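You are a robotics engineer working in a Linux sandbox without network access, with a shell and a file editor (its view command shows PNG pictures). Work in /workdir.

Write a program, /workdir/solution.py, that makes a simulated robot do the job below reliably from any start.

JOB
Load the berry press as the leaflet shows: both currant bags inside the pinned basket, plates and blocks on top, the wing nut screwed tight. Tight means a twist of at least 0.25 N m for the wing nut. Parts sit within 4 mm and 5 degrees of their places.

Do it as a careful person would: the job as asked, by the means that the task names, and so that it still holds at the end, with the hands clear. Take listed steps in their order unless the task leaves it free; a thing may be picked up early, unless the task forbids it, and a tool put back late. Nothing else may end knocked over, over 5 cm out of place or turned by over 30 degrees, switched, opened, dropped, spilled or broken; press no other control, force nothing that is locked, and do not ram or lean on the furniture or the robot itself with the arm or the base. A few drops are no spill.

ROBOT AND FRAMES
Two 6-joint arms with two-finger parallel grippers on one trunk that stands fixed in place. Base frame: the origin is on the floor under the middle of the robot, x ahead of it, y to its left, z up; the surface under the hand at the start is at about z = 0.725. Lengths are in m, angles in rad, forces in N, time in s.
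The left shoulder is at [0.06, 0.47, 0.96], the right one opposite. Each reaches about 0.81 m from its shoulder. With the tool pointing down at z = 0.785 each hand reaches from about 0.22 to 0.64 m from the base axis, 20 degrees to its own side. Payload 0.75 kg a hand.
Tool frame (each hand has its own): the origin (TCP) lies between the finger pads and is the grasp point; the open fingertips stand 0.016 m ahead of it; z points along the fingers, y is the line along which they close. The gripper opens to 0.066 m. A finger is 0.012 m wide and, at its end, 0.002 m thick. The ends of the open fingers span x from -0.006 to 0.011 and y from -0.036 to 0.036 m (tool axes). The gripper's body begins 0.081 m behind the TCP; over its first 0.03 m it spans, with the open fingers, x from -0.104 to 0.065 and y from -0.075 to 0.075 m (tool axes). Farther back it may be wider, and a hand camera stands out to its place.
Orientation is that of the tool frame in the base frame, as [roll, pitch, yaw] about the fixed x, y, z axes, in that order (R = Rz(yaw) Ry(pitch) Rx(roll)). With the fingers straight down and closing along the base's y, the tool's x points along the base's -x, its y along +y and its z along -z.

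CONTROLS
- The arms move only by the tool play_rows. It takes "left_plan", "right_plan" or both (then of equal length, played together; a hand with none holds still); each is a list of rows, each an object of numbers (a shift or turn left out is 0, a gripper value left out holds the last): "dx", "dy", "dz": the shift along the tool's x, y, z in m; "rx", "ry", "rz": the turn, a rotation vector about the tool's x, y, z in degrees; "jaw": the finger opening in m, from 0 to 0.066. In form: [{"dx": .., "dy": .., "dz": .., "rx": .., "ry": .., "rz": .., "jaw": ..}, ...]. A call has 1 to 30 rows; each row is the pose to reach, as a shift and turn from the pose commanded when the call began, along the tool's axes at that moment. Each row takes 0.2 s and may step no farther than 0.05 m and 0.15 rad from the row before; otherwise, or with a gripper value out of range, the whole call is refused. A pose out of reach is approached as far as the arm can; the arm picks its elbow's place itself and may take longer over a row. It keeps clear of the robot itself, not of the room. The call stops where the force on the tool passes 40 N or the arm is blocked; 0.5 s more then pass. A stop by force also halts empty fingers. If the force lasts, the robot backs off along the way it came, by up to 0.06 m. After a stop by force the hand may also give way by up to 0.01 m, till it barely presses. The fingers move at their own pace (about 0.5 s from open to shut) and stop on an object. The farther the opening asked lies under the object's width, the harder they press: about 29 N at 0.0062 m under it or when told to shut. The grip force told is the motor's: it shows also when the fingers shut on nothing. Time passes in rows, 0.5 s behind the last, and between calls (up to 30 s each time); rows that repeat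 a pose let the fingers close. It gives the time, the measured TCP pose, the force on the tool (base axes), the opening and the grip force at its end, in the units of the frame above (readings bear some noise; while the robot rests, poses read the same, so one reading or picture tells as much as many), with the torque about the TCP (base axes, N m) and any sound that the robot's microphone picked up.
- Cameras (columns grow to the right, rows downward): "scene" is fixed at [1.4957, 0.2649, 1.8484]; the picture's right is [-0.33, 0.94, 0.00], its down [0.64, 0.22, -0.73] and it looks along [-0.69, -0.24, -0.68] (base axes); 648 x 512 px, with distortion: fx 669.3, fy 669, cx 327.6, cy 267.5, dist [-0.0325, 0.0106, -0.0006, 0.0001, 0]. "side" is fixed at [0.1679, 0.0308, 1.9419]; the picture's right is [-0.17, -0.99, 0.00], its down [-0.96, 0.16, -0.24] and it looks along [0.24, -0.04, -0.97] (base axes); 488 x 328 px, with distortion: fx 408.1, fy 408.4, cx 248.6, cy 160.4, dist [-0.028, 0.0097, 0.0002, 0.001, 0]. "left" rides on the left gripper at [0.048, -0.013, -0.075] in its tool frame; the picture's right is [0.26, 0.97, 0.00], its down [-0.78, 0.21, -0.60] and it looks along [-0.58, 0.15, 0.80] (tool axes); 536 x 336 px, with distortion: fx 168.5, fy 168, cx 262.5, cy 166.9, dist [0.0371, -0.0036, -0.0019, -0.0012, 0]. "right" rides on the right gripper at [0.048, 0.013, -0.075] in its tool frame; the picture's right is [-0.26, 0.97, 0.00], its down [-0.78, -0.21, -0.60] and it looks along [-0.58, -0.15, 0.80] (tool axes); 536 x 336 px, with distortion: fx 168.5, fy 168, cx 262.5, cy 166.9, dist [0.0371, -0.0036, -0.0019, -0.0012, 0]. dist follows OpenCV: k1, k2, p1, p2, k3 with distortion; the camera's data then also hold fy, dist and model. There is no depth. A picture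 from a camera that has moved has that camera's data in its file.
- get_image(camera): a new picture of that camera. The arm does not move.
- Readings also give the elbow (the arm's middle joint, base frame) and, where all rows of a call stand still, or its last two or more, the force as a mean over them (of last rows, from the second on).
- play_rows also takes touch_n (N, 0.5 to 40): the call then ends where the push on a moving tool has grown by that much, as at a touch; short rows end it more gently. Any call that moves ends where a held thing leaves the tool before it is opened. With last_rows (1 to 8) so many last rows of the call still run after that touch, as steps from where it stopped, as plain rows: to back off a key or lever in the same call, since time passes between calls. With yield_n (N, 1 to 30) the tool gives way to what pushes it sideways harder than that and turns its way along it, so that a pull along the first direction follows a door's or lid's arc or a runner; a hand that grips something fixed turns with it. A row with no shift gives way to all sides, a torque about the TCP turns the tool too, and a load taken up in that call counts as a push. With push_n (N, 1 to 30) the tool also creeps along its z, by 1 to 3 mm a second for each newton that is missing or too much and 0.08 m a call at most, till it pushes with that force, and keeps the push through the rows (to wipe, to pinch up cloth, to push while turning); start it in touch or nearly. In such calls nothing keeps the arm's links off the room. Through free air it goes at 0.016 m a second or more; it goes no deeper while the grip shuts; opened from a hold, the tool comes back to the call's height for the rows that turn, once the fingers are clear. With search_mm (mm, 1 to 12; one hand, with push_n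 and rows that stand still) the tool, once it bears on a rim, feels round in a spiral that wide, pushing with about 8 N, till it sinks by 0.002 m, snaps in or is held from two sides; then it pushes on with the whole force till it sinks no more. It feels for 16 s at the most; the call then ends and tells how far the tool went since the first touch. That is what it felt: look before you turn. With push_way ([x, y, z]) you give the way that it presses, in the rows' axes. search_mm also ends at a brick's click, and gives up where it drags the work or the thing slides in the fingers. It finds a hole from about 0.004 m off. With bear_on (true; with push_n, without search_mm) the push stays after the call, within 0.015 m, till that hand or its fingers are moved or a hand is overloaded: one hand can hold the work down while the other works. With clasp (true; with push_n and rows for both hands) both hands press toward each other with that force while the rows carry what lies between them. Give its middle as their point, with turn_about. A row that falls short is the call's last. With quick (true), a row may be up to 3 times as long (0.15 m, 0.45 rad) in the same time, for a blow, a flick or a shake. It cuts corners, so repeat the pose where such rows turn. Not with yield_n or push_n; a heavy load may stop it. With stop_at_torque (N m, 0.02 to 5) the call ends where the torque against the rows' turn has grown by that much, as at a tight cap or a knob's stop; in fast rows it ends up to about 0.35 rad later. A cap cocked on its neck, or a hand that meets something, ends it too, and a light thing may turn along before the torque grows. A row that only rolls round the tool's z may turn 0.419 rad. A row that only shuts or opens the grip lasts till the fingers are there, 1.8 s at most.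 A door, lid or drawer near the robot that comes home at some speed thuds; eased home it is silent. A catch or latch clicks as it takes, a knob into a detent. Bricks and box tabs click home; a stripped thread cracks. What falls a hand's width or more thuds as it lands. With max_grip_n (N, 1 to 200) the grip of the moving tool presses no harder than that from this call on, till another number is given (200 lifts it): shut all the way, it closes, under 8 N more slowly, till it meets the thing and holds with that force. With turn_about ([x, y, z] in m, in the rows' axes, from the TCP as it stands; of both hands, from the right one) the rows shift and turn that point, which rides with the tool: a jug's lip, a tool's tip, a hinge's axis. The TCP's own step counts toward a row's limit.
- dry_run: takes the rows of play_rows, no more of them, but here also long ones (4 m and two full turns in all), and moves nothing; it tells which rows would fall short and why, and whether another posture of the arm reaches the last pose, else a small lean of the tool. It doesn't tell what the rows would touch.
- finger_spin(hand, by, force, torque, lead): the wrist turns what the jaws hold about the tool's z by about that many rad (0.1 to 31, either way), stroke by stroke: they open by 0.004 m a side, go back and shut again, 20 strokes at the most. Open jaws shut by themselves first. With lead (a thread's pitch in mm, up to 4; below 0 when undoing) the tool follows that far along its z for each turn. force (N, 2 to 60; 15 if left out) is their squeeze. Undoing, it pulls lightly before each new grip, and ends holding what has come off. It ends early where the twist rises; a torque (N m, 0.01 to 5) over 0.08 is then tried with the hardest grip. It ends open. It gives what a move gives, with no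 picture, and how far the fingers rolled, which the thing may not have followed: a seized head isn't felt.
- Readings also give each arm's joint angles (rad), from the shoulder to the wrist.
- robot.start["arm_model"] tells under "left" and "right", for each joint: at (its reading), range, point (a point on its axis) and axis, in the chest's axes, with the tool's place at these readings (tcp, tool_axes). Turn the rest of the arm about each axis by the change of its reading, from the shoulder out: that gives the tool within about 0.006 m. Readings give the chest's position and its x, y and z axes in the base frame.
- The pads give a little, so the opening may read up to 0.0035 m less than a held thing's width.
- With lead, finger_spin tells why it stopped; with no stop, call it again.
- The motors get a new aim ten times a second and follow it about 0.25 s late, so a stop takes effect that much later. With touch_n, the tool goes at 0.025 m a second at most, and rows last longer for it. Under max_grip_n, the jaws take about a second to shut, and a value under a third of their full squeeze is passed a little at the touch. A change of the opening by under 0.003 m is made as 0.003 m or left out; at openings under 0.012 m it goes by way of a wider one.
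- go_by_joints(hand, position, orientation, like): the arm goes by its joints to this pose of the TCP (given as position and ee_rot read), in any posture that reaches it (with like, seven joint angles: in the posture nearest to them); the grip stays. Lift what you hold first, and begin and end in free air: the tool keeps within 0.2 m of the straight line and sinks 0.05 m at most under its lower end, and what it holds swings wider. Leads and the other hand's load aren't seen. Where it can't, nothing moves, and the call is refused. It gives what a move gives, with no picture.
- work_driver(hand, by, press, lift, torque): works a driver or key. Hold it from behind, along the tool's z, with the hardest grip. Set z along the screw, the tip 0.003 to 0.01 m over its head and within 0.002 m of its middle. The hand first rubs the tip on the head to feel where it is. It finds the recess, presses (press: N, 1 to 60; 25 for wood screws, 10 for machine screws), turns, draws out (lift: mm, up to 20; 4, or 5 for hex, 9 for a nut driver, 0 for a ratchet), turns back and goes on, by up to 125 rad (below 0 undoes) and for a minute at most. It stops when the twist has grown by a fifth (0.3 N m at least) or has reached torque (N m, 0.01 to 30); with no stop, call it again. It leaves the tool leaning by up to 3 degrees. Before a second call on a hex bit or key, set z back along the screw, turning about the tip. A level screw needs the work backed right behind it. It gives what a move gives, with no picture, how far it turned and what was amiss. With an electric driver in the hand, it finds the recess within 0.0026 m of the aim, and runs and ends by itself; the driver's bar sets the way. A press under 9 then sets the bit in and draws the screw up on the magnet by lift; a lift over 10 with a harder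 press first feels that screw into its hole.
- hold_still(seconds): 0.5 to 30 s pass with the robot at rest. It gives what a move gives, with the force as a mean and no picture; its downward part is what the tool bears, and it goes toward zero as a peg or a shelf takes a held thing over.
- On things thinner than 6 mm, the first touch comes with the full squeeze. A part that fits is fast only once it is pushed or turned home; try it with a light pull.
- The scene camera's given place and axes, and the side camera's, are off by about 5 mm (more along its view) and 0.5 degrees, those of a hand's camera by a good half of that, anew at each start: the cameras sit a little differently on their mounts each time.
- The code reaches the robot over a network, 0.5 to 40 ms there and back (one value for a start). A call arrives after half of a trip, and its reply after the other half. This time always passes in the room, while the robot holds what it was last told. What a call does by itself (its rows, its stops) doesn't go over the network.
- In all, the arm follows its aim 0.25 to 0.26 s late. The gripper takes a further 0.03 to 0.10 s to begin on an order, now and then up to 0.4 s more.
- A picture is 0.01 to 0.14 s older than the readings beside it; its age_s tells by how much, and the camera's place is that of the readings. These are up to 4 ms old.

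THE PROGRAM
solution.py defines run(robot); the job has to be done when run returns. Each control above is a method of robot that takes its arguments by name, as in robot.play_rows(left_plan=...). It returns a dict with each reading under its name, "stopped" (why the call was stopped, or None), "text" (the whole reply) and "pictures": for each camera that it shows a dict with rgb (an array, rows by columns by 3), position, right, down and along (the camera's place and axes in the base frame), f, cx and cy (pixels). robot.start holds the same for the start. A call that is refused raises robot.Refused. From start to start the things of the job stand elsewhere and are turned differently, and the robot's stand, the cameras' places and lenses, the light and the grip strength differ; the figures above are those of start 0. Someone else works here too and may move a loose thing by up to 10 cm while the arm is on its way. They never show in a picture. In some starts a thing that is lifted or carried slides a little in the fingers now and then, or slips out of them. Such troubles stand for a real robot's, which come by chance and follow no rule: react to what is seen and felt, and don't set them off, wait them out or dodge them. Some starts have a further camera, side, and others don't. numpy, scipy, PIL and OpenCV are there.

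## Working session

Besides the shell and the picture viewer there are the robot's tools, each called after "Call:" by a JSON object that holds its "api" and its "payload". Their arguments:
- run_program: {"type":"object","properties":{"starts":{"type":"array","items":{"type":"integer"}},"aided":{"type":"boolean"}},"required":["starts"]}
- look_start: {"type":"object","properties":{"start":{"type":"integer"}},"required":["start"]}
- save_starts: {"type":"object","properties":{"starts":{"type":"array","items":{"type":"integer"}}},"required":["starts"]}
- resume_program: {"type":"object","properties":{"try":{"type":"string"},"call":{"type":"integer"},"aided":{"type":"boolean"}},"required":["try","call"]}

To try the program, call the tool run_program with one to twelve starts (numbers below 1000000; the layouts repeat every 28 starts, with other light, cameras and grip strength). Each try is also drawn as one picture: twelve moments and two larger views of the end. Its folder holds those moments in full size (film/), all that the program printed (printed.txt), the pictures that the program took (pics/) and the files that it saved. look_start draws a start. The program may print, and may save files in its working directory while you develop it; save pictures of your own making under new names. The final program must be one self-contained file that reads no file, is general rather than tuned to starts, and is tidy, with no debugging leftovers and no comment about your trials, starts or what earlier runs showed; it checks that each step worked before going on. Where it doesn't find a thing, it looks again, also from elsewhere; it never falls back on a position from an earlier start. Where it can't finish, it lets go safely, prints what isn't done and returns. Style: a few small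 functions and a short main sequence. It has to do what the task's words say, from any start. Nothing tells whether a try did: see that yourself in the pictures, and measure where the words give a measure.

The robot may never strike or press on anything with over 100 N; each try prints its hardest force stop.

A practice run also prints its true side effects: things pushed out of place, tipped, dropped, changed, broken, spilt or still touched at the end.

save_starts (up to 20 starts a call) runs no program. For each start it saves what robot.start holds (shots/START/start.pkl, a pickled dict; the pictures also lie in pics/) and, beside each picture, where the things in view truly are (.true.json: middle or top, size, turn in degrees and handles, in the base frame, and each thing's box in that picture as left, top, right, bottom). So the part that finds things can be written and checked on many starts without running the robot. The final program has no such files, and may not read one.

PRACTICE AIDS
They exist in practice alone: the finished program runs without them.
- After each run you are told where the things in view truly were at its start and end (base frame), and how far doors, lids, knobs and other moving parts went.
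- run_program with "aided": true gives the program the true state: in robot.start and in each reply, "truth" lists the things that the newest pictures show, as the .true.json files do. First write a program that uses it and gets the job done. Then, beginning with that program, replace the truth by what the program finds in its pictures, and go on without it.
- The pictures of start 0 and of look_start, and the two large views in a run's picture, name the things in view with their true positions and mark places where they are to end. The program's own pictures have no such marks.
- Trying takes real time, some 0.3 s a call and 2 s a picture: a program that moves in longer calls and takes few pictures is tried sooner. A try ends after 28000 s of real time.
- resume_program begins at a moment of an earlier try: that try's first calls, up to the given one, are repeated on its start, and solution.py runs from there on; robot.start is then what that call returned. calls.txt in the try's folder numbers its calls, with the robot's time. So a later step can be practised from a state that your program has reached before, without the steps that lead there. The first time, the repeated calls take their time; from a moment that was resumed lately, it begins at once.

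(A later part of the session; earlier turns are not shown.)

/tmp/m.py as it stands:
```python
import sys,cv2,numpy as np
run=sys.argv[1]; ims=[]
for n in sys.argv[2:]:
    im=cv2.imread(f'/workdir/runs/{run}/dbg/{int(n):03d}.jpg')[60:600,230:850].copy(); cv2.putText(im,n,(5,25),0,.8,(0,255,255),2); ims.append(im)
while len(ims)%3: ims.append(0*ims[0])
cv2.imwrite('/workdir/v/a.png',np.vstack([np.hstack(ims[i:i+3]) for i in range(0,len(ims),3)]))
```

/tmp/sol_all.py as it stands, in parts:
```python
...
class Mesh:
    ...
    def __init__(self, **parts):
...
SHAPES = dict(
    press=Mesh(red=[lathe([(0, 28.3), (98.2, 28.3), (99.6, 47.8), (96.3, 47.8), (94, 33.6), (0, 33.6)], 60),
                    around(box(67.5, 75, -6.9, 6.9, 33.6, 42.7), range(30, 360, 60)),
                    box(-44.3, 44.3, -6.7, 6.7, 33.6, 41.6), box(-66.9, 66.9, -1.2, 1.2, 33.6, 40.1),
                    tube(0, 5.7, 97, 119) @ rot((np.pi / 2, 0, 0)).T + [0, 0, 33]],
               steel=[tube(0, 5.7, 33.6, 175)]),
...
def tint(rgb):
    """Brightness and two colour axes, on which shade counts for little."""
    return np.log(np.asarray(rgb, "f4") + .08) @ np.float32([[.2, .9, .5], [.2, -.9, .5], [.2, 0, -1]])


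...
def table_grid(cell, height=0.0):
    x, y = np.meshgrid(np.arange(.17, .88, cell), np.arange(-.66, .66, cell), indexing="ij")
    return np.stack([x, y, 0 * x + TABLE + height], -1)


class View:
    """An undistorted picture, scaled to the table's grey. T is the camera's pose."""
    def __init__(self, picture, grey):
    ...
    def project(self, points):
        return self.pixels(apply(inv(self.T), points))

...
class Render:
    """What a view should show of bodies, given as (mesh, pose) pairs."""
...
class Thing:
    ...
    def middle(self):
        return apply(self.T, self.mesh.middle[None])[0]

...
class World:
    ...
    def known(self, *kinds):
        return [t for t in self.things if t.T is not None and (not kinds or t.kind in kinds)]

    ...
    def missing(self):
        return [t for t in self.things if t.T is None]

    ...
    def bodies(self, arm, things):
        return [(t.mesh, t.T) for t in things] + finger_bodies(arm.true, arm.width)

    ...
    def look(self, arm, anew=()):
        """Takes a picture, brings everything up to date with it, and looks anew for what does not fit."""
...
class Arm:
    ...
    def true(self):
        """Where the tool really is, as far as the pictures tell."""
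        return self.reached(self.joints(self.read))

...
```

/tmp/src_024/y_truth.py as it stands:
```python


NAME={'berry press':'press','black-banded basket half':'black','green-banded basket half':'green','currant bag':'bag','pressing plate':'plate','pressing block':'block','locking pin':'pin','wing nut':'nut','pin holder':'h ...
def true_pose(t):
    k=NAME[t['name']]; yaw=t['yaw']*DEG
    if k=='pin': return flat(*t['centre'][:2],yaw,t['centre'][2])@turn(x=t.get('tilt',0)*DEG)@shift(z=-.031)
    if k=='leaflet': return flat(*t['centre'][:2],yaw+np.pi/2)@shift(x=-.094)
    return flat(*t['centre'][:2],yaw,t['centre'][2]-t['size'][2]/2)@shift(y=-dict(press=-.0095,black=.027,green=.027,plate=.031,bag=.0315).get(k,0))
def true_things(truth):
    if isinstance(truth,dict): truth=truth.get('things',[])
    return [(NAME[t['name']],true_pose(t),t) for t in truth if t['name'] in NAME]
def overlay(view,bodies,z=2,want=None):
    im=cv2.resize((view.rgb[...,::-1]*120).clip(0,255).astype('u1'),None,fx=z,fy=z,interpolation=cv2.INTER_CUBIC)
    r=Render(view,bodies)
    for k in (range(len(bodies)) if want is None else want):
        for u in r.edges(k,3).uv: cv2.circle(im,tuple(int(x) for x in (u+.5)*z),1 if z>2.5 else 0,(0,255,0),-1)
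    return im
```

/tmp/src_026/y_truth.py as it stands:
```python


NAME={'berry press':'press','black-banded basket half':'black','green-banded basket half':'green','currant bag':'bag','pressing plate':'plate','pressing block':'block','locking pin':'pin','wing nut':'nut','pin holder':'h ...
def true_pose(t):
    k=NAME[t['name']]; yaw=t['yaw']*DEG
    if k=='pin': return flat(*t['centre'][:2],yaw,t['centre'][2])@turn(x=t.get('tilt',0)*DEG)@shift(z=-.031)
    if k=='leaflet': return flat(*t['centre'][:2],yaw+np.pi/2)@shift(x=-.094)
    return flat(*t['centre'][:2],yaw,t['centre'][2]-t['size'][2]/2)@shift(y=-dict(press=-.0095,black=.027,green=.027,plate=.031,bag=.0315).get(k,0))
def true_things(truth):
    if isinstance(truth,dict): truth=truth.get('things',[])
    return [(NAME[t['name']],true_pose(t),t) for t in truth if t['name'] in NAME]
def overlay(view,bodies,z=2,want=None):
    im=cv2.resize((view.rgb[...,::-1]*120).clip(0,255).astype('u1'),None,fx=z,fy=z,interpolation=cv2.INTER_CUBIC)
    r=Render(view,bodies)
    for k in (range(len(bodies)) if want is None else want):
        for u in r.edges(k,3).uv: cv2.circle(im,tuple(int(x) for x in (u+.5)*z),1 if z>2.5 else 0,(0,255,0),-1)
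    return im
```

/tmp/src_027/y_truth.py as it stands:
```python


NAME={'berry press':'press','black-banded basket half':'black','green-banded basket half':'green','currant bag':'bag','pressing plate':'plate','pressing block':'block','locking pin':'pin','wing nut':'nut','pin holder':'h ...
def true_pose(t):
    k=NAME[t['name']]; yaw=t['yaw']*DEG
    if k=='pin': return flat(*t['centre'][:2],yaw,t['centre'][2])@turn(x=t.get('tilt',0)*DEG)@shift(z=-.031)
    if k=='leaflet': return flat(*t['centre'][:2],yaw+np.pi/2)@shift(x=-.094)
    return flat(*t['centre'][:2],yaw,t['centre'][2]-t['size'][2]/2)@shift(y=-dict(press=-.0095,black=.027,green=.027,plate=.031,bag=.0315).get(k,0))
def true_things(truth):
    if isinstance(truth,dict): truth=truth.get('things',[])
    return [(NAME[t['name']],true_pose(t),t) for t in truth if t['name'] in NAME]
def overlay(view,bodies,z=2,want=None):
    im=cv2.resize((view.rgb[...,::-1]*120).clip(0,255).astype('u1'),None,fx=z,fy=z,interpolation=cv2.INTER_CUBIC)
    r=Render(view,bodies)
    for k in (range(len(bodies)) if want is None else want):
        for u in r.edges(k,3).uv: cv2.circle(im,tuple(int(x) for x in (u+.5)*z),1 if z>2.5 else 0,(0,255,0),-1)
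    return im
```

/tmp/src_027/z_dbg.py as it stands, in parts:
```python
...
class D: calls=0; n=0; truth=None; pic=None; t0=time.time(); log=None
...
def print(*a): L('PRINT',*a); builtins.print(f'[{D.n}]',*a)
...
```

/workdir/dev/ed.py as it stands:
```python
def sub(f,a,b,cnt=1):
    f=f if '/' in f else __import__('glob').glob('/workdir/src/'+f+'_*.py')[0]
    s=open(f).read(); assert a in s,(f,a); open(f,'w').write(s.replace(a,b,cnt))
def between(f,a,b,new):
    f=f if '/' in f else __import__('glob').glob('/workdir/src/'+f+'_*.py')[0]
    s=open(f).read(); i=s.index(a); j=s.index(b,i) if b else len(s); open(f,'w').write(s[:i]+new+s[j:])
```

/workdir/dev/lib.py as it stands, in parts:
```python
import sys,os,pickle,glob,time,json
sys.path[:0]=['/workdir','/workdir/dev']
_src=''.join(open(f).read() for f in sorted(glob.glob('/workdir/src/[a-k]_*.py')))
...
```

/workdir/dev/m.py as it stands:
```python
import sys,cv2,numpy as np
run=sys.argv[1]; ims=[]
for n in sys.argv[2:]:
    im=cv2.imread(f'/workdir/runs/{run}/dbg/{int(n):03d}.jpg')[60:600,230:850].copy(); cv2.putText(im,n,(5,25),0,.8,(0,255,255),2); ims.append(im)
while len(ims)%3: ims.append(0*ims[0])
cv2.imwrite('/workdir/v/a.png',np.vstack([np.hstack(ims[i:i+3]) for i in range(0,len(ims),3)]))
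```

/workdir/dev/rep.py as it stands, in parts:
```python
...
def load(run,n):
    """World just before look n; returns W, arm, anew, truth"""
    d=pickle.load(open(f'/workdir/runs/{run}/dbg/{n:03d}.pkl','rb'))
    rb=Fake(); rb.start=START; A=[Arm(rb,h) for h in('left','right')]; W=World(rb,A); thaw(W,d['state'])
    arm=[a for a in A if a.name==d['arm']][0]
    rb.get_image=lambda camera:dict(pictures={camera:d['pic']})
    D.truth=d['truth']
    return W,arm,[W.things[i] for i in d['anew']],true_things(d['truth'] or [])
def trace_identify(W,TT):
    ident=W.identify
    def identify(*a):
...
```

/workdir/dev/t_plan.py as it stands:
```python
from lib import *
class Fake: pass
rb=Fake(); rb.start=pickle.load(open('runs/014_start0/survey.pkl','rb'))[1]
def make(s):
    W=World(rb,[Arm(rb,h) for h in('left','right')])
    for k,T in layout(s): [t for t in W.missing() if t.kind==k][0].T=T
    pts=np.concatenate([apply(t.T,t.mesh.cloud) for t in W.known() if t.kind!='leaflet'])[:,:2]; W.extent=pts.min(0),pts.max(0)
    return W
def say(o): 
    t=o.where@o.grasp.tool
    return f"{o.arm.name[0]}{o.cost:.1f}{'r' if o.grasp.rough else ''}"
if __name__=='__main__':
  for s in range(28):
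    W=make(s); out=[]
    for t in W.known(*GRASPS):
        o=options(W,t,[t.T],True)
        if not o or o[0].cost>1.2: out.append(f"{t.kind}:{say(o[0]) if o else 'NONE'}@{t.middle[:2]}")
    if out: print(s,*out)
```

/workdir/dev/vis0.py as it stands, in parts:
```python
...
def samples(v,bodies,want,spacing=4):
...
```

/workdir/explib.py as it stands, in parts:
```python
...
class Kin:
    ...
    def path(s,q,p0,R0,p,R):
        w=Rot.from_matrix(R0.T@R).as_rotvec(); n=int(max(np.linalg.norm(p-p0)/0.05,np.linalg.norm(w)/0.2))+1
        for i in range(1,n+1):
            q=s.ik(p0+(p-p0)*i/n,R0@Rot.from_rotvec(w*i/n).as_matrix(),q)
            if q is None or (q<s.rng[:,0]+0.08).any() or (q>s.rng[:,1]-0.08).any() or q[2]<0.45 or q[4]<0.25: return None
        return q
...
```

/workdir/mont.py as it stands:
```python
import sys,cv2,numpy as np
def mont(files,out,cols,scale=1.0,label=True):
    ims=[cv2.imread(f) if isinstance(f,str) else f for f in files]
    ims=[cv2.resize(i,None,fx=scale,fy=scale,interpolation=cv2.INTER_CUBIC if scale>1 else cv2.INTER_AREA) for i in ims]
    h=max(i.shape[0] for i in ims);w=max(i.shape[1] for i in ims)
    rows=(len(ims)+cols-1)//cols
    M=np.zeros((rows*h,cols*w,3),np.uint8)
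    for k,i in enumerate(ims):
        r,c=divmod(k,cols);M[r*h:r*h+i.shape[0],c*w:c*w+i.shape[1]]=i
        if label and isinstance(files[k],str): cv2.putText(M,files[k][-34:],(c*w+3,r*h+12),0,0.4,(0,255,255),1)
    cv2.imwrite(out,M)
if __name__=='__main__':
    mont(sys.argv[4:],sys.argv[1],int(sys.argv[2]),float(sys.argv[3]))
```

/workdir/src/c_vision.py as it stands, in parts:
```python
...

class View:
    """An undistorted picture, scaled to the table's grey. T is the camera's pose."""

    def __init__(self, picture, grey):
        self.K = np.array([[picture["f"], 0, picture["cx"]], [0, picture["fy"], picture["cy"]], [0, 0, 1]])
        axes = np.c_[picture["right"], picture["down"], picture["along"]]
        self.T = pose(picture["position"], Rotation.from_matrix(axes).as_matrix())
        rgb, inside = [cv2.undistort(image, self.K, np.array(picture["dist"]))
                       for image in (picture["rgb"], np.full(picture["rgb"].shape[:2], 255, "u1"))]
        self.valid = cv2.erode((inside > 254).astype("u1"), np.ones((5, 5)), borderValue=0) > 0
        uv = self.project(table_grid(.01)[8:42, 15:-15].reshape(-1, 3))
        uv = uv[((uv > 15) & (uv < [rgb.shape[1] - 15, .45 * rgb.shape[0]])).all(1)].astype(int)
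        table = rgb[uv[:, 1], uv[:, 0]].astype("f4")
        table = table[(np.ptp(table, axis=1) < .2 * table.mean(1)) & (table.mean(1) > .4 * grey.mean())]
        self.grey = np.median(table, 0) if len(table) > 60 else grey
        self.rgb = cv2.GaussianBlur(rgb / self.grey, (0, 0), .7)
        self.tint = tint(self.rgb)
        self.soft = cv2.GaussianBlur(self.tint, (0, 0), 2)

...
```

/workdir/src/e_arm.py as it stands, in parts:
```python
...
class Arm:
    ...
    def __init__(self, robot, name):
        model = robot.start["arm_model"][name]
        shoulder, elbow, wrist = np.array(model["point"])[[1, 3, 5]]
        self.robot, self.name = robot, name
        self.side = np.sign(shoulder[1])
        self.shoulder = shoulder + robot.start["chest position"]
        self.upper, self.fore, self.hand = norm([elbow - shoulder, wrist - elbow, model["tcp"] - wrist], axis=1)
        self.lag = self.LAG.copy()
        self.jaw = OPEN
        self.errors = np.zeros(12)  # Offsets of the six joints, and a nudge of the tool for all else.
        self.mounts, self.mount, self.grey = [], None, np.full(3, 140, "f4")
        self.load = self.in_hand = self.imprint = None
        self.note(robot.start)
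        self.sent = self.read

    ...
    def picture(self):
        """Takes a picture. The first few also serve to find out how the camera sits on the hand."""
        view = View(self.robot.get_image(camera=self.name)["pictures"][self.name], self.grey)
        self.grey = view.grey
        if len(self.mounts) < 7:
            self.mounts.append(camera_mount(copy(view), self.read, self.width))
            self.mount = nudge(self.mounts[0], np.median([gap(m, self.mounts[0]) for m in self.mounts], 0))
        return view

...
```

```bash
cd /workdir; ./lg 027_start173 14 34 | cut -c1-200;  ./lg 027_start173 152 168 | cut -c1-200; cat > /tmp/t1.py <<'EOF'
from rep import *
run='027_start173'
for n in (14,15,16,17,156,157,158,159,160,161,162,163):
    W,arm,anew,TT=load(run,n); print(n,[t.T is not None and t.middle.round(3) for t in W.things if t.kind=='block'],[t['centre'] for k,T,t in TT if k=='block'],[t.kind for t in W.missing()])
    trace_identify(W,TT); W.look(arm,anew)
EOF
./py /tmp/t1.py;  python dev/m.py 027_start173 158 159 160 161 162 163
```

```text
 14 r [ 567 -188 285] w66.1
 15 r [ 288 -244 210] w66.1
survey press(-1.5 -2.4 0.5 0.0 0.0 59.8) black(1.0 -3.2 0.0 0.0 0.0 -0.2) green(-1.7 -3.2 0.0 -0.0 -0.0 -0.2) bag(-2.1 -2.4 -0.1 0.0 -0.0 0.0) bag(-2.7 -2.6 0.0 0.0 -0.0 
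>> install c33 
>> fetch_press c33 
 16 r [ 425 -103 284] w66.1
 17 l [446 112 258] w66.1
>> take c38 black left cost 0.1 seat None contact [ 0. 61. 86.] toolz [0.0, 0.0, -1.0] spare 0.016 rough False
 18 l [450 121 147] w23.8
 19 l [450 122 115] w23.8
 20 l [449 121 119] w8.1 *bla:.57 hand (-0.6 1.1 -2.2 -0.1 -0.1 -0.1)
>> lower c46 
 21 l [546 169 120] w8.1 *bla:.63 hand (-0.6 1.1 -2.1 -0.1 -0.1 -0.1) goal (-4.1 2.4 25.7 0.6 0.6 -0.0)
 22 l [548 169 100] w8.1 *bla:.61 hand (-0.6 1.1 -2.1 -0.1 -0.1 -0.1) goal (-1.6 2.3 5.4 0.3 0.4 0.1)
 23 l [549 168 94] w8.1 *bla:.59 hand (-0.6 1.1 -2.1 -0.1 -0.1 -0.1) goal (-0.1 0.5 -0.3 0.1 0.1 -0.0)
>> let_go c53 
 24 l [549 167 138] w30.2
>> install c56 
>> fetch_press c56 
 25 r [ 427 -104 283] w66.1
>> drag c59 (array([430., -40.]), array([ 458.51, -102.85]))
>> take c59 press right cost 0.0 seat None contact [ 9.39 97.55 43. ] toolz [0.17, -0.02, -0.98] spare 0.016 rough False
 26 r [412 -17 102] w19.9 
 27 r [412 -14 70] w19.9 
 28 r [418 -11 51] w4.2 
 29 r [425 0 51] w4.2 
STOP play_rows stopped in row 7 (right hand): the force on the tool passed its limit at 40 N (the readings are from after the stop); the commanded pose is now the measure
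PRINT Trying again: the right arm was stopped: stopped in row 7 (right hand): the force on the tool passed its limit at 40 N (the readings are from after the stop); the c
>> recover c72 
>> let_go c72 
>> install c74 
>> fetch_press c74 
 30 r [427 -96 282] w66.1
>> drag c77 (array([430., -40.]), array([458.18, -86.13]))
>> take c77 press right cost 0.0 seat None contact [-17.33 96.46 43. ] toolz [0.17, 0.03, -0.98] spare 0.016 rough False
 31 r [409 2 106] w20.2 
PRINT Trying again: the press is not where it was
>> recover c79 
>> let_go c79 
>> install c81 
>> fetch_press c81 
 32 r [425 -88 281] w66.1
>> drag c83 (array([430., -40.]), array([ 504.91, -142.2 ]))
>> take c83 press right cost 0.0 seat None contact [-33.28 92.18 43. ] toolz [0.16, 0.06, -0.98] spare 0.016 rough False
 33 r [442 -66 108] w19.6 
 34 r [442 -68 73] w19.6 
152 r [404 -64 160] w12.9 *pla:.21 hand (0.4 -0.5 -0.1 0.7 -0.5 -0.2) goal (0.3 0.7 21.9 -0.0 -0.1 0.0)
153 r [405 -64 148] w12.9 *pla:.25 hand (0.4 -0.5 -0.1 0.7 -0.5 -0.2) goal (0.9 0.5 10.4 -0.0 -0.1 0.2)
154 r [405 -64 138] w12.9 *pla:.25 hand (0.1 -1.1 0.2 0.5 -1.3 -0.3) goal (0.7 -0.1 -0.2 -0.8 -0.3 0.1)
>> let_go c377 
155 r [405 -64 184] w18.8
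>> install c381 
>> correction c381 
156 r [447 -73 245] w66.1
157 r [428 -51 250] w66.1
 seat plate 0 .47 est(-1.3 0.6 105.7 0.1 -0.6 0.1) true(-1.7 -0.1 106.5 0.0 0.0 0.0) tilt 0
 seat plate 1 .42 est(-1.1 0.3 106.0 1.2 0.8 -179.9) true(-1.2 -1.2 106.5 0.0 0.0 179.0) tilt 0
158 r [292 -66 213] w66.1 
159 r [ 326 -449 166] w66.1 
PRINT Trying again: the block is not where it was
>> recover c390 
>> let_go c390 
>> install c392 
>> correction c392 
160 r [446 -75 245] w66.1
161 r [428 -51 248] w66.1
 seat plate 0 .43 est(-1.3 0.3 105.7 0.1 -0.5 0.1) true(-1.7 -0.1 106.5 0.0 0.0 0.0) tilt 0
 seat plate 1 .46 est(-1.2 0.1 106.2 -0.8 -0.8 179.8) true(-1.2 -1.2 106.5 0.0 0.0 179.0) tilt 0
162 r [292 -66 211] w66.1 
163 r [ 325 -451 215] w66.1 
164 r [292 -67 212] w66.1 
165 r [ 324 -451 213] w66.1 
166 l [258 95 250] w66.1
167 l [380 105 249] w66.1
168 l [462 119 247] w66.1
14 [array([ 0.28, -0.07,  0.74]), False] [[0.282, -0.064, 0.737], [0.316, -0.447, 0.737]] ['plate', 'block']
15 [array([ 0.28, -0.07,  0.74]), False] [[0.282, -0.064, 0.737], [0.316, -0.447, 0.737]] ['plate', 'block']
   id plate [ 0.26 -0.24] 0.53 155 True near plate 3
   id block [ 0.31 -0.45] 0.59 188 True near block 3
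16 [array([ 0.28, -0.07,  0.74]), array([ 0.31, -0.45,  0.74])] [[0.282, -0.064, 0.737], [0.316, -0.447, 0.737]] []
   id press [ 0.46 -0.1 ] 0.6 5522 True near press 4
   id press [ 0.46 -0.1 ] 0.61 5573 True near press 4
17 [array([ 0.28, -0.07,  0.74]), array([ 0.31, -0.45,  0.74])] [[0.282, -0.064, 0.737], [0.316, -0.447, 0.737]] []
   id black [0.47 0.11] 0.46 947 True near black 4
   id black [0.47 0.11] 0.46 942 True near black 4
156 [False, array([ 0.31, -0.45,  0.74])] [[0.282, -0.064, 0.737], [0.316, -0.447, 0.737]] ['block']
157 [False, array([ 0.31, -0.45,  0.74])] [[0.282, -0.064, 0.737], [0.316, -0.447, 0.737]] ['block']
158 [False, array([ 0.31, -0.45,  0.74])] [[0.282, -0.064, 0.737], [0.316, -0.447, 0.737]] ['block']
159 [False, array([ 0.31, -0.45,  0.74])] [[0.282, -0.064, 0.737], [0.316, -0.447, 0.737]] ['block']
   id block [ 0.31 -0.45] 0.12 -29 True near block 4
160 [False, False] [[0.282, -0.064, 0.737], [0.316, -0.447, 0.737]] ['block', 'block']
161 [False, False] [[0.282, -0.064, 0.737], [0.316, -0.447, 0.737]] ['block', 'block']
162 [False, False] [[0.282, -0.064, 0.737], [0.316, -0.447, 0.737]] ['block', 'block']
163 [False, False] [[0.282, -0.064, 0.737], [0.316, -0.447, 0.737]] ['block', 'block']
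```

View /workdir/v/a.png

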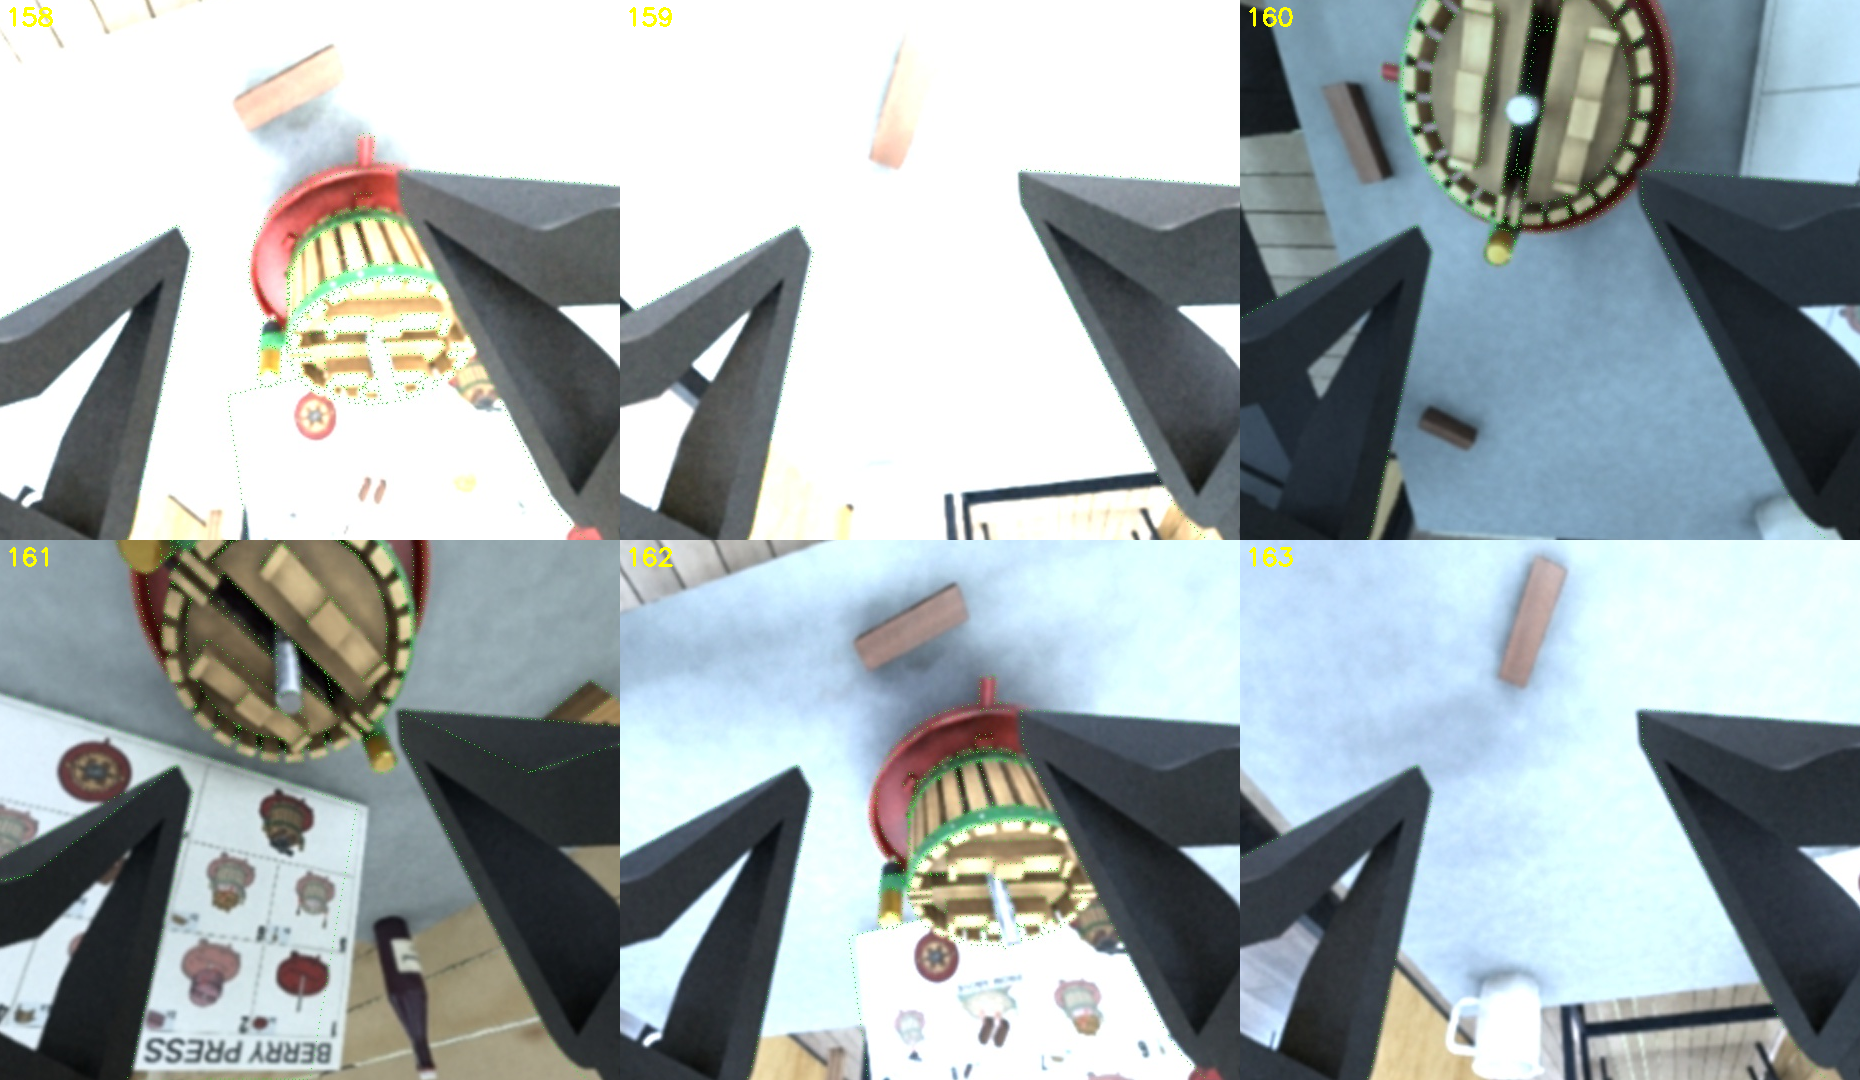

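```bash
cd /workdir; cat > /tmp/t1.py <<'EOF'
from rep import *
import re
def tab(pic):
    v=View(pic,np.full(3,140,'f4'))
    rgb=cv2.undistort(pic['rgb'],v.K,np.array(pic['dist']))
    uv=v.project(table_grid(.01)[8:42,15:-15].reshape(-1,3))
    uv=uv[((uv>15)&(uv<[rgb.shape[1]-15,.45*rgb.shape[0]])).all(1)].astype(int)
    t=rgb[uv[:,1],uv[:,0]].astype('f4'); return t
run='027_start173'
for n in (8,9,10,16,25,30,140,141,142,143,144,145,146,147,148,149,150,151,152,153,154,155,156,157,158,159,160,161,162,163):
    W,arm,anew,TT=load(run,n); pic=arm.robot.get_image(arm.name)['pictures'][arm.name]; t=tab(pic)
    print(n,arm.name,'before',arm.grey,'median',np.median(t,0) if len(t) else '',len(t),'kept',((np.ptp(t,axis=1)<.2*t.mean(1))&(t.mean(1)>.4*arm.grey.mean())).sum())
print('casts')
import glob
out=[]
for run in sorted(glob.glob('/workdir/runs/02[1-7]_*')):
    run=run.split('/')[-1]
    for ns in ((1,2,3,4,5),(8,9,10,11,12)):
        try: m=np.array([np.median(tab(pickle.load(open(f'/workdir/runs/{run}/dbg/{n:03d}.pkl','rb'))['pic']),0) for n in ns])
        except Exception as e: continue
        out.append(((np.ptp(m,axis=1)/m.mean(1)).max(),run,m.mean(0).round(),m.mean(1).round()))
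for o in sorted(out,key=lambda o:-o[0])[:12]: print(o)
print(min(o[3].min() for o in out),max(o[3].max() for o in out))
EOF
./py /tmp/t1.py
```

```text
8 right before [140. 140. 140.] median [129.  143.  146.5] 1558 kept 236
9 right before [132.5 145.  147.5] median [116. 129. 122.] 2048 kept 146
10 right before [104.5 107.  101.5] median [118. 132. 134.] 1737 kept 117
16 right before [141.5 132.5 152. ] median [120. 132. 134.] 1651 kept 201
25 right before [116. 130. 134.] median [117. 127. 129.] 1629 kept 182
30 right before [117.  123.  124.5] median [134. 148. 152.] 1652 kept 180
140 right before [114.  109.  122.5] median [104.5 109.  104. ] 610 kept 98
141 right before [ 95.5  95.5 101. ] median [100. 104.  95.] 586 kept 98
142 right before [111.  106.5 117.5] median [123.  140.  130.5] 720 kept 118
143 right before [111. 104. 113.] median [113.  121.5 118. ] 748 kept 155
144 right before [118. 114. 120.] median [119. 136. 127.] 1603 kept 181
145 right before [109. 102. 115.] median [120.  142.  147.5] 978 kept 40
146 right before [109. 102. 115.] median [141. 171. 180.] 279 kept 4
147 right before [109. 102. 115.] median [127. 152. 159.] 179 kept 2
148 right before [109. 102. 115.] median [141. 165. 172.] 208 kept 10
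149 right before [109. 102. 115.] median [126. 137. 112.] 709 kept 105
150 right before [77. 90. 80.] median [126.  133.  111.5] 652 kept 107
151 right before [69. 76. 74.] median [127. 134. 115.] 635 kept 99
152 right before [61. 63. 62.] median [133. 139. 116.] 607 kept 82
153 right before [64.  68.  59.5] median [111. 113.  92.] 577 kept 75
154 right before [57. 60. 55.] median [110. 112.  92.] 553 kept 88
155 right before [90. 95. 80.] median [132.  135.5 113. ] 670 kept 125
156 right before [62. 68. 66.] median [131.5 146.  131.5] 746 kept 99
157 right before [133. 130. 121.] median [130. 150. 134.] 1591 kept 118
158 right before [61.5 71.  72.5] median [117. 142. 147.] 1405 kept 111
159 right before [43. 49. 50.] median [134. 165. 174.] 748 kept 28
160 right before [43. 49. 50.] median [121. 136. 121.] 755 kept 100
161 right before [121. 118. 109.] median [110. 126. 112.] 1588 kept 95
162 right before [100. 109. 109.] median [111. 135. 141.] 1380 kept 64
163 right before [71.5 76.5 71.5] median [123. 151. 160.] 1042 kept 31
casts
(np.float32(0.46774194), '026_start157', array([153., 138., 127.], dtype=float32), array([146., 131., 124., 143., 151.], dtype=float32))
(np.float32(0.45961004), '021_start113', array([155., 136., 114.], dtype=float32), array([148., 116., 120., 146., 145.], dtype=float32))
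(np.float32(0.43401018), '026_start165', array([173., 156., 140.], dtype=float32), array([172., 156., 131., 165., 158.], dtype=float32))
(np.float32(0.39166668), '022_start129', array([149., 138., 132.], dtype=float32), array([124., 137., 120., 148., 169.], dtype=float32))
(np.float32(0.38135594), '024_start155', array([149., 143., 132.], dtype=float32), array([153., 118., 107., 172., 159.], dtype=float32))
(np.float32(0.34925374), '022_start127', array([146., 138., 129.], dtype=float32), array([156., 112., 114., 154., 153.], dtype=float32))
(np.float32(0.3350254), '023_start136', array([161., 141., 132.], dtype=float32), array([152., 138., 149., 131., 152.], dtype=float32))
(np.float32(0.3196126), '023_start139', array([165., 149., 136.], dtype=float32), array([148., 125., 138., 165., 174.], dtype=float32))
(np.float32(0.31007752), '023_start137', array([154., 146., 139.], dtype=float32), array([152., 124., 129., 159., 167.], dtype=float32))
(np.float32(0.30769232), '024_start155', array([159., 148., 139.], dtype=float32), array([153., 130., 130., 170., 160.], dtype=float32))
(np.float32(0.29695433), '023_start137', array([145., 142., 137.], dtype=float32), array([143., 133., 131., 150., 149.], dtype=float32))
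(np.float32(0.294), '026_start167', array([181., 167., 149.], dtype=float32), array([167., 141., 167., 184., 170.], dtype=float32))
103.0 218.0
```

```bash
cd /workdir; cat > dev/t_grey0.py <<'EOF'
from rep import *
import glob,sys
out={}
for run in sorted(glob.glob('/workdir/runs/02[67]_*')+glob.glob('/workdir/runs/021_start113')+glob.glob('/workdir/runs/024_start155')):
    run=run.split('/')[-1]; N=len(glob.glob(f'/workdir/runs/{run}/dbg/*.pkl')); rows=[]
    for n in list(range(1,16))+list(range(16,min(N,200),3)):
        W,arm,anew,TT=load(run,n); pic=arm.robot.get_image(arm.name)['pictures'][arm.name]
        v=View(pic,arm.grey); old=v.grey
        rgb=cv2.undistort(pic['rgb'],v.K,np.array(pic['dist']))
        uv=v.project(table_grid(.01)[8:42,15:-15].reshape(-1,3))
        uv=uv[((uv>15)&(uv<[rgb.shape[1]-15,.45*rgb.shape[0]])).all(1)].astype(int)
        if arm.mount is None: arm.mount=inv(arm.read)@v.T
        v.T=arm.true@arm.mount
        if arm.load: arm.load.T=arm.true@arm.in_hand
        r=Render(v,[(SHAPES[k],T) for k,T,_ in TT]+W.bodies(arm,W.known()))
        bare=cv2.dilate((r.face>0).astype('u1'),np.ones((11,11)))==0
        rows.append((n,arm.name,old,rgb[uv[:,1],uv[:,0]],bare[uv[:,1],uv[:,0]]))
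    out[run]=rows
pickle.dump(out,open('/tmp/grey.pkl','wb'))
EOF
pkill -f t_seq.py; grep -c . /tmp/seq0.txt; grep "FAIL\|LOOP\|Error" /tmp/seq0.txt; time ./py dev/t_grey0.py
cat > /tmp/t1.py <<'EOF'
import pickle,numpy as np
np.set_printoptions(suppress=True,precision=2,linewidth=170)
out=pickle.load(open('/tmp/grey.pkl','rb'))
def ch(c):
    l=np.log(np.asarray(c,float)+5); return np.stack([l.mean(-1),l[...,0]-l[...,1],(l[...,0]+l[...,1])/2-l[...,2]],-1)
for run,rows in out.items():
  for side in('left','right'):
    R=[r for r in rows if r[1]==side and r[4].sum()>60]
    t=np.array([ch(np.median(r[3][r[4]],0)) for r in R]); o=np.array([ch(r[2]) for r in R])
    print(run[-3:],side[0],len(R),'mean',np.median(t,0),'lo',np.percentile(t-np.median(t,0),3,0),'hi',np.percentile(t-np.median(t,0),97,0),'old err',np.percentile(abs(o-t),95,0))
EOF
python /tmp/t1.py
```

```text
56
113 l 29 mean [5.04 0.06 0.16] lo [-0.21 -0.01 -0.02] hi [0.14 0.02 0.03] old err [0.22 0.01 0.03]
113 r 43 mean [ 4.99 -0.02  0.05] lo [-0.27 -0.01 -0.02] hi [0.12 0.01 0.02] old err [0.04 0.01 0.01]
155 l 30 mean [ 5.12 -0.04 -0.01] lo [-0.37 -0.01 -0.01] hi [0.17 0.17 0.25] old err [0.36 0.15 0.23]
155 r 35 mean [ 5.11 -0.01  0.01] lo [-0.48 -0.01 -0.01] hi [0.19 0.19 0.37] old err [0.42 0.19 0.37]
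144 l 31 mean [4.92 0.02 0.05] lo [-0.31 -0.02 -0.03] hi [0.16 0.14 0.18] old err [0.34 0.14 0.18]
144 r 36 mean [ 4.89 -0.    0.04] lo [-0.08 -0.01 -0.02] hi [0.13 0.03 0.03] old err [0.05 0.02 0.03]
148 l 31 mean [ 5.07 -0.03  0.02] lo [-0.13 -0.02 -0.03] hi [0.12 0.02 0.03] old err [0.06 0.02 0.03]
148 r 40 mean [ 5.03 -0.01  0.06] lo [-0.11 -0.02 -0.02] hi [0.1  0.03 0.03] old err [0.03 0.03 0.04]
156 l 49 mean [ 5.17 -0.01 -0.04] lo [-0.16 -0.01 -0.02] hi [0.16 0.02 0.04] old err [0.05 0.02 0.02]
156 r 19 mean [ 5.18 -0.01 -0.01] lo [-0.16 -0.01 -0.02] hi [0.1  0.03 0.06] old err [0.03 0.03 0.06]
157 l 33 mean [5.06 0.   0.05] lo [-0.16 -0.01 -0.01] hi [0.11 0.01 0.02] old err [0.03 0.01 0.01]
157 r 36 mean [5.07 0.01 0.06] lo [-0.14 -0.01 -0.01] hi [0.09 0.01 0.01] old err [0.02 0.01 0.01]
158 l 33 mean [ 5.14 -0.06 -0.05] lo [-0.1  -0.02 -0.03] hi [0.14 0.01 0.02] old err [0.03 0.02 0.02]
158 r 38 mean [ 5.04 -0.07 -0.07] lo [-0.11 -0.03 -0.03] hi [0.09 0.01 0.02] old err [0.06 0.02 0.01]
159 l 35 mean [ 5.07 -0.03 -0.  ] lo [-0.4  -0.01 -0.01] hi [0.27 0.14 0.2 ] old err [0.34 0.07 0.09]
159 r 33 mean [ 5.17 -0.01 -0.  ] lo [-0.18 -0.01 -0.01] hi [0.09 0.02 0.02] old err [0.05 0.01 0.01]
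162 l 21 mean [ 5.02 -0.03 -0.01] lo [-0.16 -0.01 -0.01] hi [0.12 0.01 0.01] old err [0.06 0.02 0.01]
162 r 31 mean [ 5.04 -0.04 -0.04] lo [-0.27 -0.01 -0.01] hi [0.14 0.02 0.03] old err [0.09 0.01 0.02]
163 l 37 mean [ 5.01 -0.01  0.02] lo [-0.47 -0.01 -0.01] hi [0.15 0.03 0.05] old err [0.1  0.01 0.01]
163 r 28 mean [ 5.01 -0.02  0.  ] lo [-0.13 -0.01 -0.01] hi [0.1  0.01 0.01] old err [0.04 0.01 0.01]
164 l 38 mean [ 5.1  -0.05 -0.08] lo [-0.37 -0.01 -0.02] hi [0.16 0.02 0.03] old err [0.07 0.03 0.01]
164 r 32 mean [ 5.14 -0.03 -0.03] lo [-0.17 -0.01 -0.01] hi [0.14 0.01 0.02] old err [0.03 0.01 0.01]
165 l 37 mean [5.2  0.01 0.06] lo [-0.16 -0.01 -0.01] hi [0.14 0.01 0.03] old err [0.07 0.01 0.02]
165 r 33 mean [5.03 0.02 0.08] lo [-0.18 -0.01 -0.01] hi [0.12 0.01 0.01] old err [0.02 0.01 0.01]
166 l 34 mean [5.21 0.02 0.06] lo [-0.17 -0.01 -0.02] hi [0.16 0.05 0.05] old err [0.1  0.03 0.03]
166 r 32 mean [5.21 0.01 0.03] lo [-0.21 -0.01 -0.01] hi [0.14 0.03 0.02] old err [0.08 0.02 0.01]
167 l 40 mean [ 5.08 -0.06  0.06] lo [-0.14 -0.02 -0.01] hi [0.24 0.02 0.03] old err [0.05 0.02 0.01]
167 r 32 mean [ 5.23 -0.    0.08] lo [-0.19 -0.01 -0.01] hi [0.15 0.01 0.01] old err [0.16 0.01 0.02]
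168 l 41 mean [4.84 0.02 0.04] lo [-0.28 -0.04 -0.04] hi [0.15 0.1  0.18] old err [0.15 0.1  0.21]
168 r 32 mean [5.12 0.01 0.01] lo [-0.34 -0.01 -0.01] hi [0.14 0.17 0.24] old err [0.3  0.15 0.23]
169 l 26 mean [ 5.1  -0.01 -0.  ] lo [-0.12 -0.01 -0.01] hi [0.16 0.01 0.01] old err [0.08 0.01 0.01]
169 r 41 mean [5.13 0.   0.02] lo [-0.37 -0.01 -0.01] hi [0.13 0.01 0.01] old err [0.05 0.01 0.01]
170 l 38 mean [ 5.1  -0.03  0.03] lo [-0.23 -0.01 -0.03] hi [0.13 0.03 0.02] old err [0.06 0.02 0.02]
170 r 30 mean [ 5.19 -0.06 -0.  ] lo [-0.4  -0.01 -0.02] hi [0.13 0.07 0.05] old err [0.07 0.04 0.05]
171 l 37 mean [ 5.07 -0.02  0.05] lo [-0.12 -0.02 -0.03] hi [0.1  0.03 0.04] old err [0.02 0.01 0.01]
171 r 29 mean [ 5.   -0.03  0.01] lo [-0.11 -0.02 -0.03] hi [0.12 0.02 0.02] old err [0.02 0.01 0.02]
172 l 29 mean [5.17 0.05 0.07] lo [-0.31 -0.01 -0.02] hi [0.1  0.14 0.21] old err [0.27 0.11 0.15]
172 r 40 mean [5.15 0.01 0.01] lo [-0.24 -0.01 -0.01] hi [0.1  0.09 0.14] old err [0.1  0.07 0.12]
173 l 33 mean [ 4.93 -0.03  0.01] lo [-0.19 -0.01 -0.02] hi [0.17 0.01 0.02] old err [0.06 0.01 0.01]
173 r 39 mean [ 5.04 -0.2  -0.14] lo [-0.22 -0.01 -0.02] hi [0.12 0.01 0.02] old err [0.92 0.29 0.2 ]
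174 l 33 mean [ 5.02 -0.06 -0.03] lo [-0.18 -0.01 -0.01] hi [0.12 0.04 0.03] old err [0.04 0.02 0.03]
174 r 38 mean [ 5.04 -0.08 -0.07] lo [-0.11 -0.01 -0.01] hi [0.14 0.04 0.03] old err [0.02 0.02 0.01]
175 l 18 mean [ 5.16 -0.04 -0.03] lo [-0.05 -0.01 -0.01] hi [0.1  0.   0.01] old err [0.04 0.01 0.01]
175 r 45 mean [ 5.12 -0.05 -0.04] lo [-0.23 -0.01 -0.01] hi [0.09 0.01 0.02] old err [0.13 0.01 0.01]
176 l 29 mean [5.16 0.03 0.04] lo [-0.19 -0.01 -0.01] hi [0.11 0.04 0.06] old err [0.07 0.01 0.03]
176 r 39 mean [5.09 0.04 0.05] lo [-0.25 -0.01 -0.01] hi [0.09 0.04 0.02] old err [0.04 0.02 0.01]
177 l 40 mean [ 5.2  -0.01  0.04] lo [-0.16 -0.01 -0.01] hi [0.16 0.02 0.04] old err [0.04 0.01 0.03]
177 r 27 mean [ 5.16 -0.01  0.06] lo [-0.15 -0.01 -0.02] hi [0.1  0.03 0.02] old err [0.02 0.02 0.01]
178 l 31 mean [ 5.3  -0.01  0.02] lo [-0.2  -0.01 -0.02] hi [0.14 0.07 0.07] old err [0.06 0.04 0.07]
178 r 43 mean [ 5.28 -0.02 -0.  ] lo [-0.23 -0.01 -0.01] hi [0.13 0.01 0.02] old err [0.02 0.01 0.01]
179 l 42 mean [5.03 0.01 0.01] lo [-0.19 -0.01 -0.02] hi [0.15 0.01 0.03] old err [0.05 0.01 0.01]
179 r 31 mean [5.1 0.  0. ] lo [-0.08 -0.01 -0.01] hi [0.17 0.04 0.02] old err [0.05 0.03 0.02]
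real	2m9.538s
user	1m49.236s
sys	0m14.658s
```

```bash
cd /workdir; cat > /tmp/t1.py <<'EOF'
from lib import *
out=pickle.load(open('/tmp/grey.pkl','rb'))
def ch(c):
    l=np.log(np.asarray(c,float)+5); return np.stack([l.mean(-1),l[...,0]-l[...,1],(l[...,0]+l[...,1])/2-l[...,2]],-1)
def est(samples,greys,tols,dark):
    grey=np.median(greys,0) if greys else np.full(3,150,'f4')
    for tol in tols(len(greys)):
        off=tint(samples/grey)-tint((1,1,1))
        t=samples[(norm(off[:,1:],axis=1)<tol)&(off[:,0]>dark)]
        if len(t)>60: grey=np.median(t,0)
    return grey
for name,tols,dark in (('old',None,0),('a',lambda n:(.3,.15,.08),-.45),('b',lambda n:(.2,.08),-.45),('c',lambda n:(.3,.15,.08) if n<3 else (.08,),-.45),('c3',lambda n:(.3,.15,.08) if n<3 else (.08,),-.3),('d',lambda n:(.08+.3/(1+n*n),.08),-.4),('e',lambda n:(.06+.25/(1+n),)*2,-.4)):
  E=[];B=[]
  for run,rows in out.items():
   for side in('left','right'):
    R=[r for r in rows if r[1]==side]; G=[]
    tr=np.median([ch(np.median(r[3][r[4]],0)) for r in R if r[4].sum()>60],0)
    for r in R:
        g=r[2] if tols is None else est(r[3].astype('f4'),G,tols,dark); G.append(g)
        E.append(norm(ch(g)[1:]-tr[1:]))
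        ok=r[4]&(norm(ch(r[3])[:,1:]-tr[1:],axis=1)<.08)&(ch(r[3])[:,0]>tr[0]-.7)
        if ok.sum()>100: B.append(abs(ch(g)[0]-ch(np.median(r[3][ok],0))[0]))
  print(name,'chroma',np.percentile(E,[50,90,99,99.9,100]).round(3)*100,'bright',np.percentile(B,[50,90,99,99.9,100])*100)
EOF
./py /tmp/t1.py
```

```text
old chroma [ 0.9  2.5 18.2 29.8 31.7] bright [  1.35   4.82  25.12  95.11 119.56]
a chroma [ 0.9  2.6 29.  34.2 40.8] bright [ 1.06  3.65 19.41 38.17 61.42]
b chroma [ 0.8  2.2  5.8 12.3 16. ] bright [ 1.02  3.3   8.38 17.97 24.01]
c chroma [ 0.8  2.2 25.1 27.9 28.5] bright [ 1.05  3.36 18.22 32.55 40.86]
c3 chroma [0.8 2.  4.9 6.2 6.7] bright [ 0.77  2.33  6.55 14.56 18.73]
d chroma [0.8 2.1 5.3 6.6 7. ] bright [ 0.9   2.89  7.4  14.57 17.7 ]
e chroma [0.8 2.1 4.9 6.3 6.7] bright [ 0.91  2.98  7.28 14.54 17.7 ]
```

```bash
cd /workdir; cat > /tmp/e7.py <<'EOF'
import sys; sys.path.insert(0,'/workdir/dev')
from ed import *
sub('c','''class View:
''','''def table_grey(samples, earlier):
    """The table's colour among some pixels, given what it was in the camera's earlier pictures."""
    grey = np.median(earlier or [(150, 150, 150)], 0)
    for _ in range(2):
        off = tint(samples / grey) - tint((1, 1, 1))
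        alike = samples[(norm(off[:, 1:], axis=1) < .06 + .25 / (1 + len(earlier))) & (off[:, 0] > -.4)]
        grey = np.median(alike, 0) if len(alike) > 60 else grey
    return grey.astype("f4")


class View:
''')
sub('c','def __init__(self, picture, grey):','def __init__(self, picture, greys):')
sub('c','''        table = rgb[uv[:, 1], uv[:, 0]].astype("f4")
        table = table[(np.ptp(table, axis=1) < .2 * table.mean(1)) & (table.mean(1) > .4 * grey.mean())]
        self.grey = np.median(table, 0) if len(table) > 60 else grey
''','''        self.grey = table_grey(rgb[uv[:, 1], uv[:, 0]], greys)
''')
sub('e','self.mounts, self.mount, self.grey = [], None, np.full(3, 140, "f4")','self.greys, self.mounts, self.mount = [], [], None')
sub('e','''[self.name], self.grey)
        self.grey = view.grey
''','''[self.name], self.greys)
        self.greys.append(view.grey)
''')
EOF
python /tmp/e7.py
python - <<'EOF'
s=open('/workdir/dev/rep.py').read()
s=s.replace("    D.truth=d['truth']\n","    D.truth=d['truth']\n    for a in A:\n        if not a.greys and hasattr(a,'grey'): a.greys=list(greys_of(run,a.name))\n")
s+='''
_G={}
def greys_of(run,name):
    if (run,name) not in _G:
        G=[]
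        for n in (range(1,8) if name=='left' else range(8,15)):
            d=pickle.load(open(f'/workdir/runs/{run}/dbg/{n:03d}.pkl','rb')); G.append(View(d['pic'],G).grey)
        _G[run,name]=G*3
    return _G[run,name]
'''
open('/workdir/dev/rep.py','w').write(s)
EOF
cat dev/t_inh.py; cat dev/slides.py; cat > /tmp/t1.py <<'EOF'
from rep import *
run='027_start173'
for n in (158,159,162,163):
    W,arm,anew,TT=load(run,n); print(n,[t.kind for t in W.missing()])
    trace_identify(W,TT); v=W.look(arm,anew); print(v.grey,v.rgb.dtype)
EOF
./py /tmp/t1.py
```

```text
from pins import *
OFF=dict(black=(0,.027,.05),green=(0,.027,.05),bag=(0,.0315,.036),plate=(0,.031,.0167),block=(0,0,.012),nut=(0,0,.0197),pin=(0,0,.031))
bad=[];tot=0
for kind in OFF:
  for run,ns,seat in carries(kind,sys.argv[1]):
    tot+=1; row=[]
    for n in ns:
      try: d=pickle.load(open(f'runs/{run}/dbg/{n+1:03d}.pkl','rb'))['state']; TT=true_things(pickle.load(open(f'runs/{run}/dbg/{n:03d}.pkl','rb'))['truth'])
      except FileNotFoundError: continue
      a=[a for a in d['arms'] if a['load'] is not None]
      if not a: continue
      t=d['things'][a[0]['load']]; T=t['T']; c=apply(T,np.array([OFF[kind]]))[0]
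      tt=min([tt for k,_,tt in TT if k==kind],key=lambda tt:norm(tt['centre']-c)); e=c-tt['centre']
      P=[T for k,T,_ in TT if k=='press']; Pe=d['things'][0]['T']
      if P and norm((c-Pe[:3,3])[:2])<.11: e=apply(inv(Pe),c[None])[0]-apply(inv(P[0]),np.array([tt['centre']]))[0]
      else: e[:2]=0
      dt=tt.get('tilt',0)-np.arccos(T[2,2].clip(-1,1))/DEG
      row.append((n,(e*1e3).round().astype(int).tolist(),round(dt),round(float(t['fit'] or 0),2),bool(norm(e)>.0042 or abs(dt)>(2.6 if kind!='pin' else 6))))
    if sum(r[-1] for r in row)>=2: print(run[:3],run[-3:],kind,*[f'{r[0]}{r[1]}t{r[2]}f{r[3]}'.replace(' ','').replace('f0.','f.') for r in row[:5]])
print(tot)
import glob,re,os,sys,numpy as np
for run in sorted(glob.glob('/workdir/runs/'+(sys.argv[1] if len(sys.argv)>1 else '02[0-9]_*'))):
    if not os.path.exists(run+'/log.txt'): continue
    prev=None; out=[]; k=0
    for l in open(run+'/log.txt'):
        if l.startswith('>> take'): prev=None; kind=l.split()[3]; k=0
        if 'left the tool' in l and l.startswith('STOP'): out.append(f'SLIP-{kind}@{n}#{k}'+re.search(r'row \d+',l)[0])
        m=re.match(r' *(\d+) c\d+',l)
        if m: n=int(m[1])
        h=re.search(r'hand \(([^)]*)\)',l)
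        if m and h:
            v=np.array(h[1].split(),float); g=re.search(r'goal \(([^)]*)\)',l); z=float(g[1].split()[2]) if g else 0
            d=v-(prev if prev is not None else 0)
            if (np.linalg.norm(d[:3])>5 or np.linalg.norm(d[3:])>5): out.append(f'{kind}@{n}#{k}z{z:.0f}{np.round(d).astype(int).tolist()}'.replace(' ',''))
            prev=v; k+=1
    print(run[-12:],*out)
158 ['block']
   id block [ 0.21 -0.13] 0.25 325 True near block 101
   id block [ 0.28 -0.07] 0.69 795 True near block 2
[133. 162. 170.] float32
159 ['block']
   id block [ 0.31 -0.45] 0.69 985 True near block 4
   id block [ 0.31 -0.45] 0.68 985 True near block 4
[145. 179. 188.] float32
162 ['block', 'block']
   id block [ 0.21 -0.13] 0.25 403 True near block 101
   id block [ 0.28 -0.07] 0.7 818 True near block 2
[126. 155. 162.] float32
163 ['block', 'block']
   id block [ 0.31 -0.45] 0.66 712 True near block 5
[137. 169. 178.] float32
```

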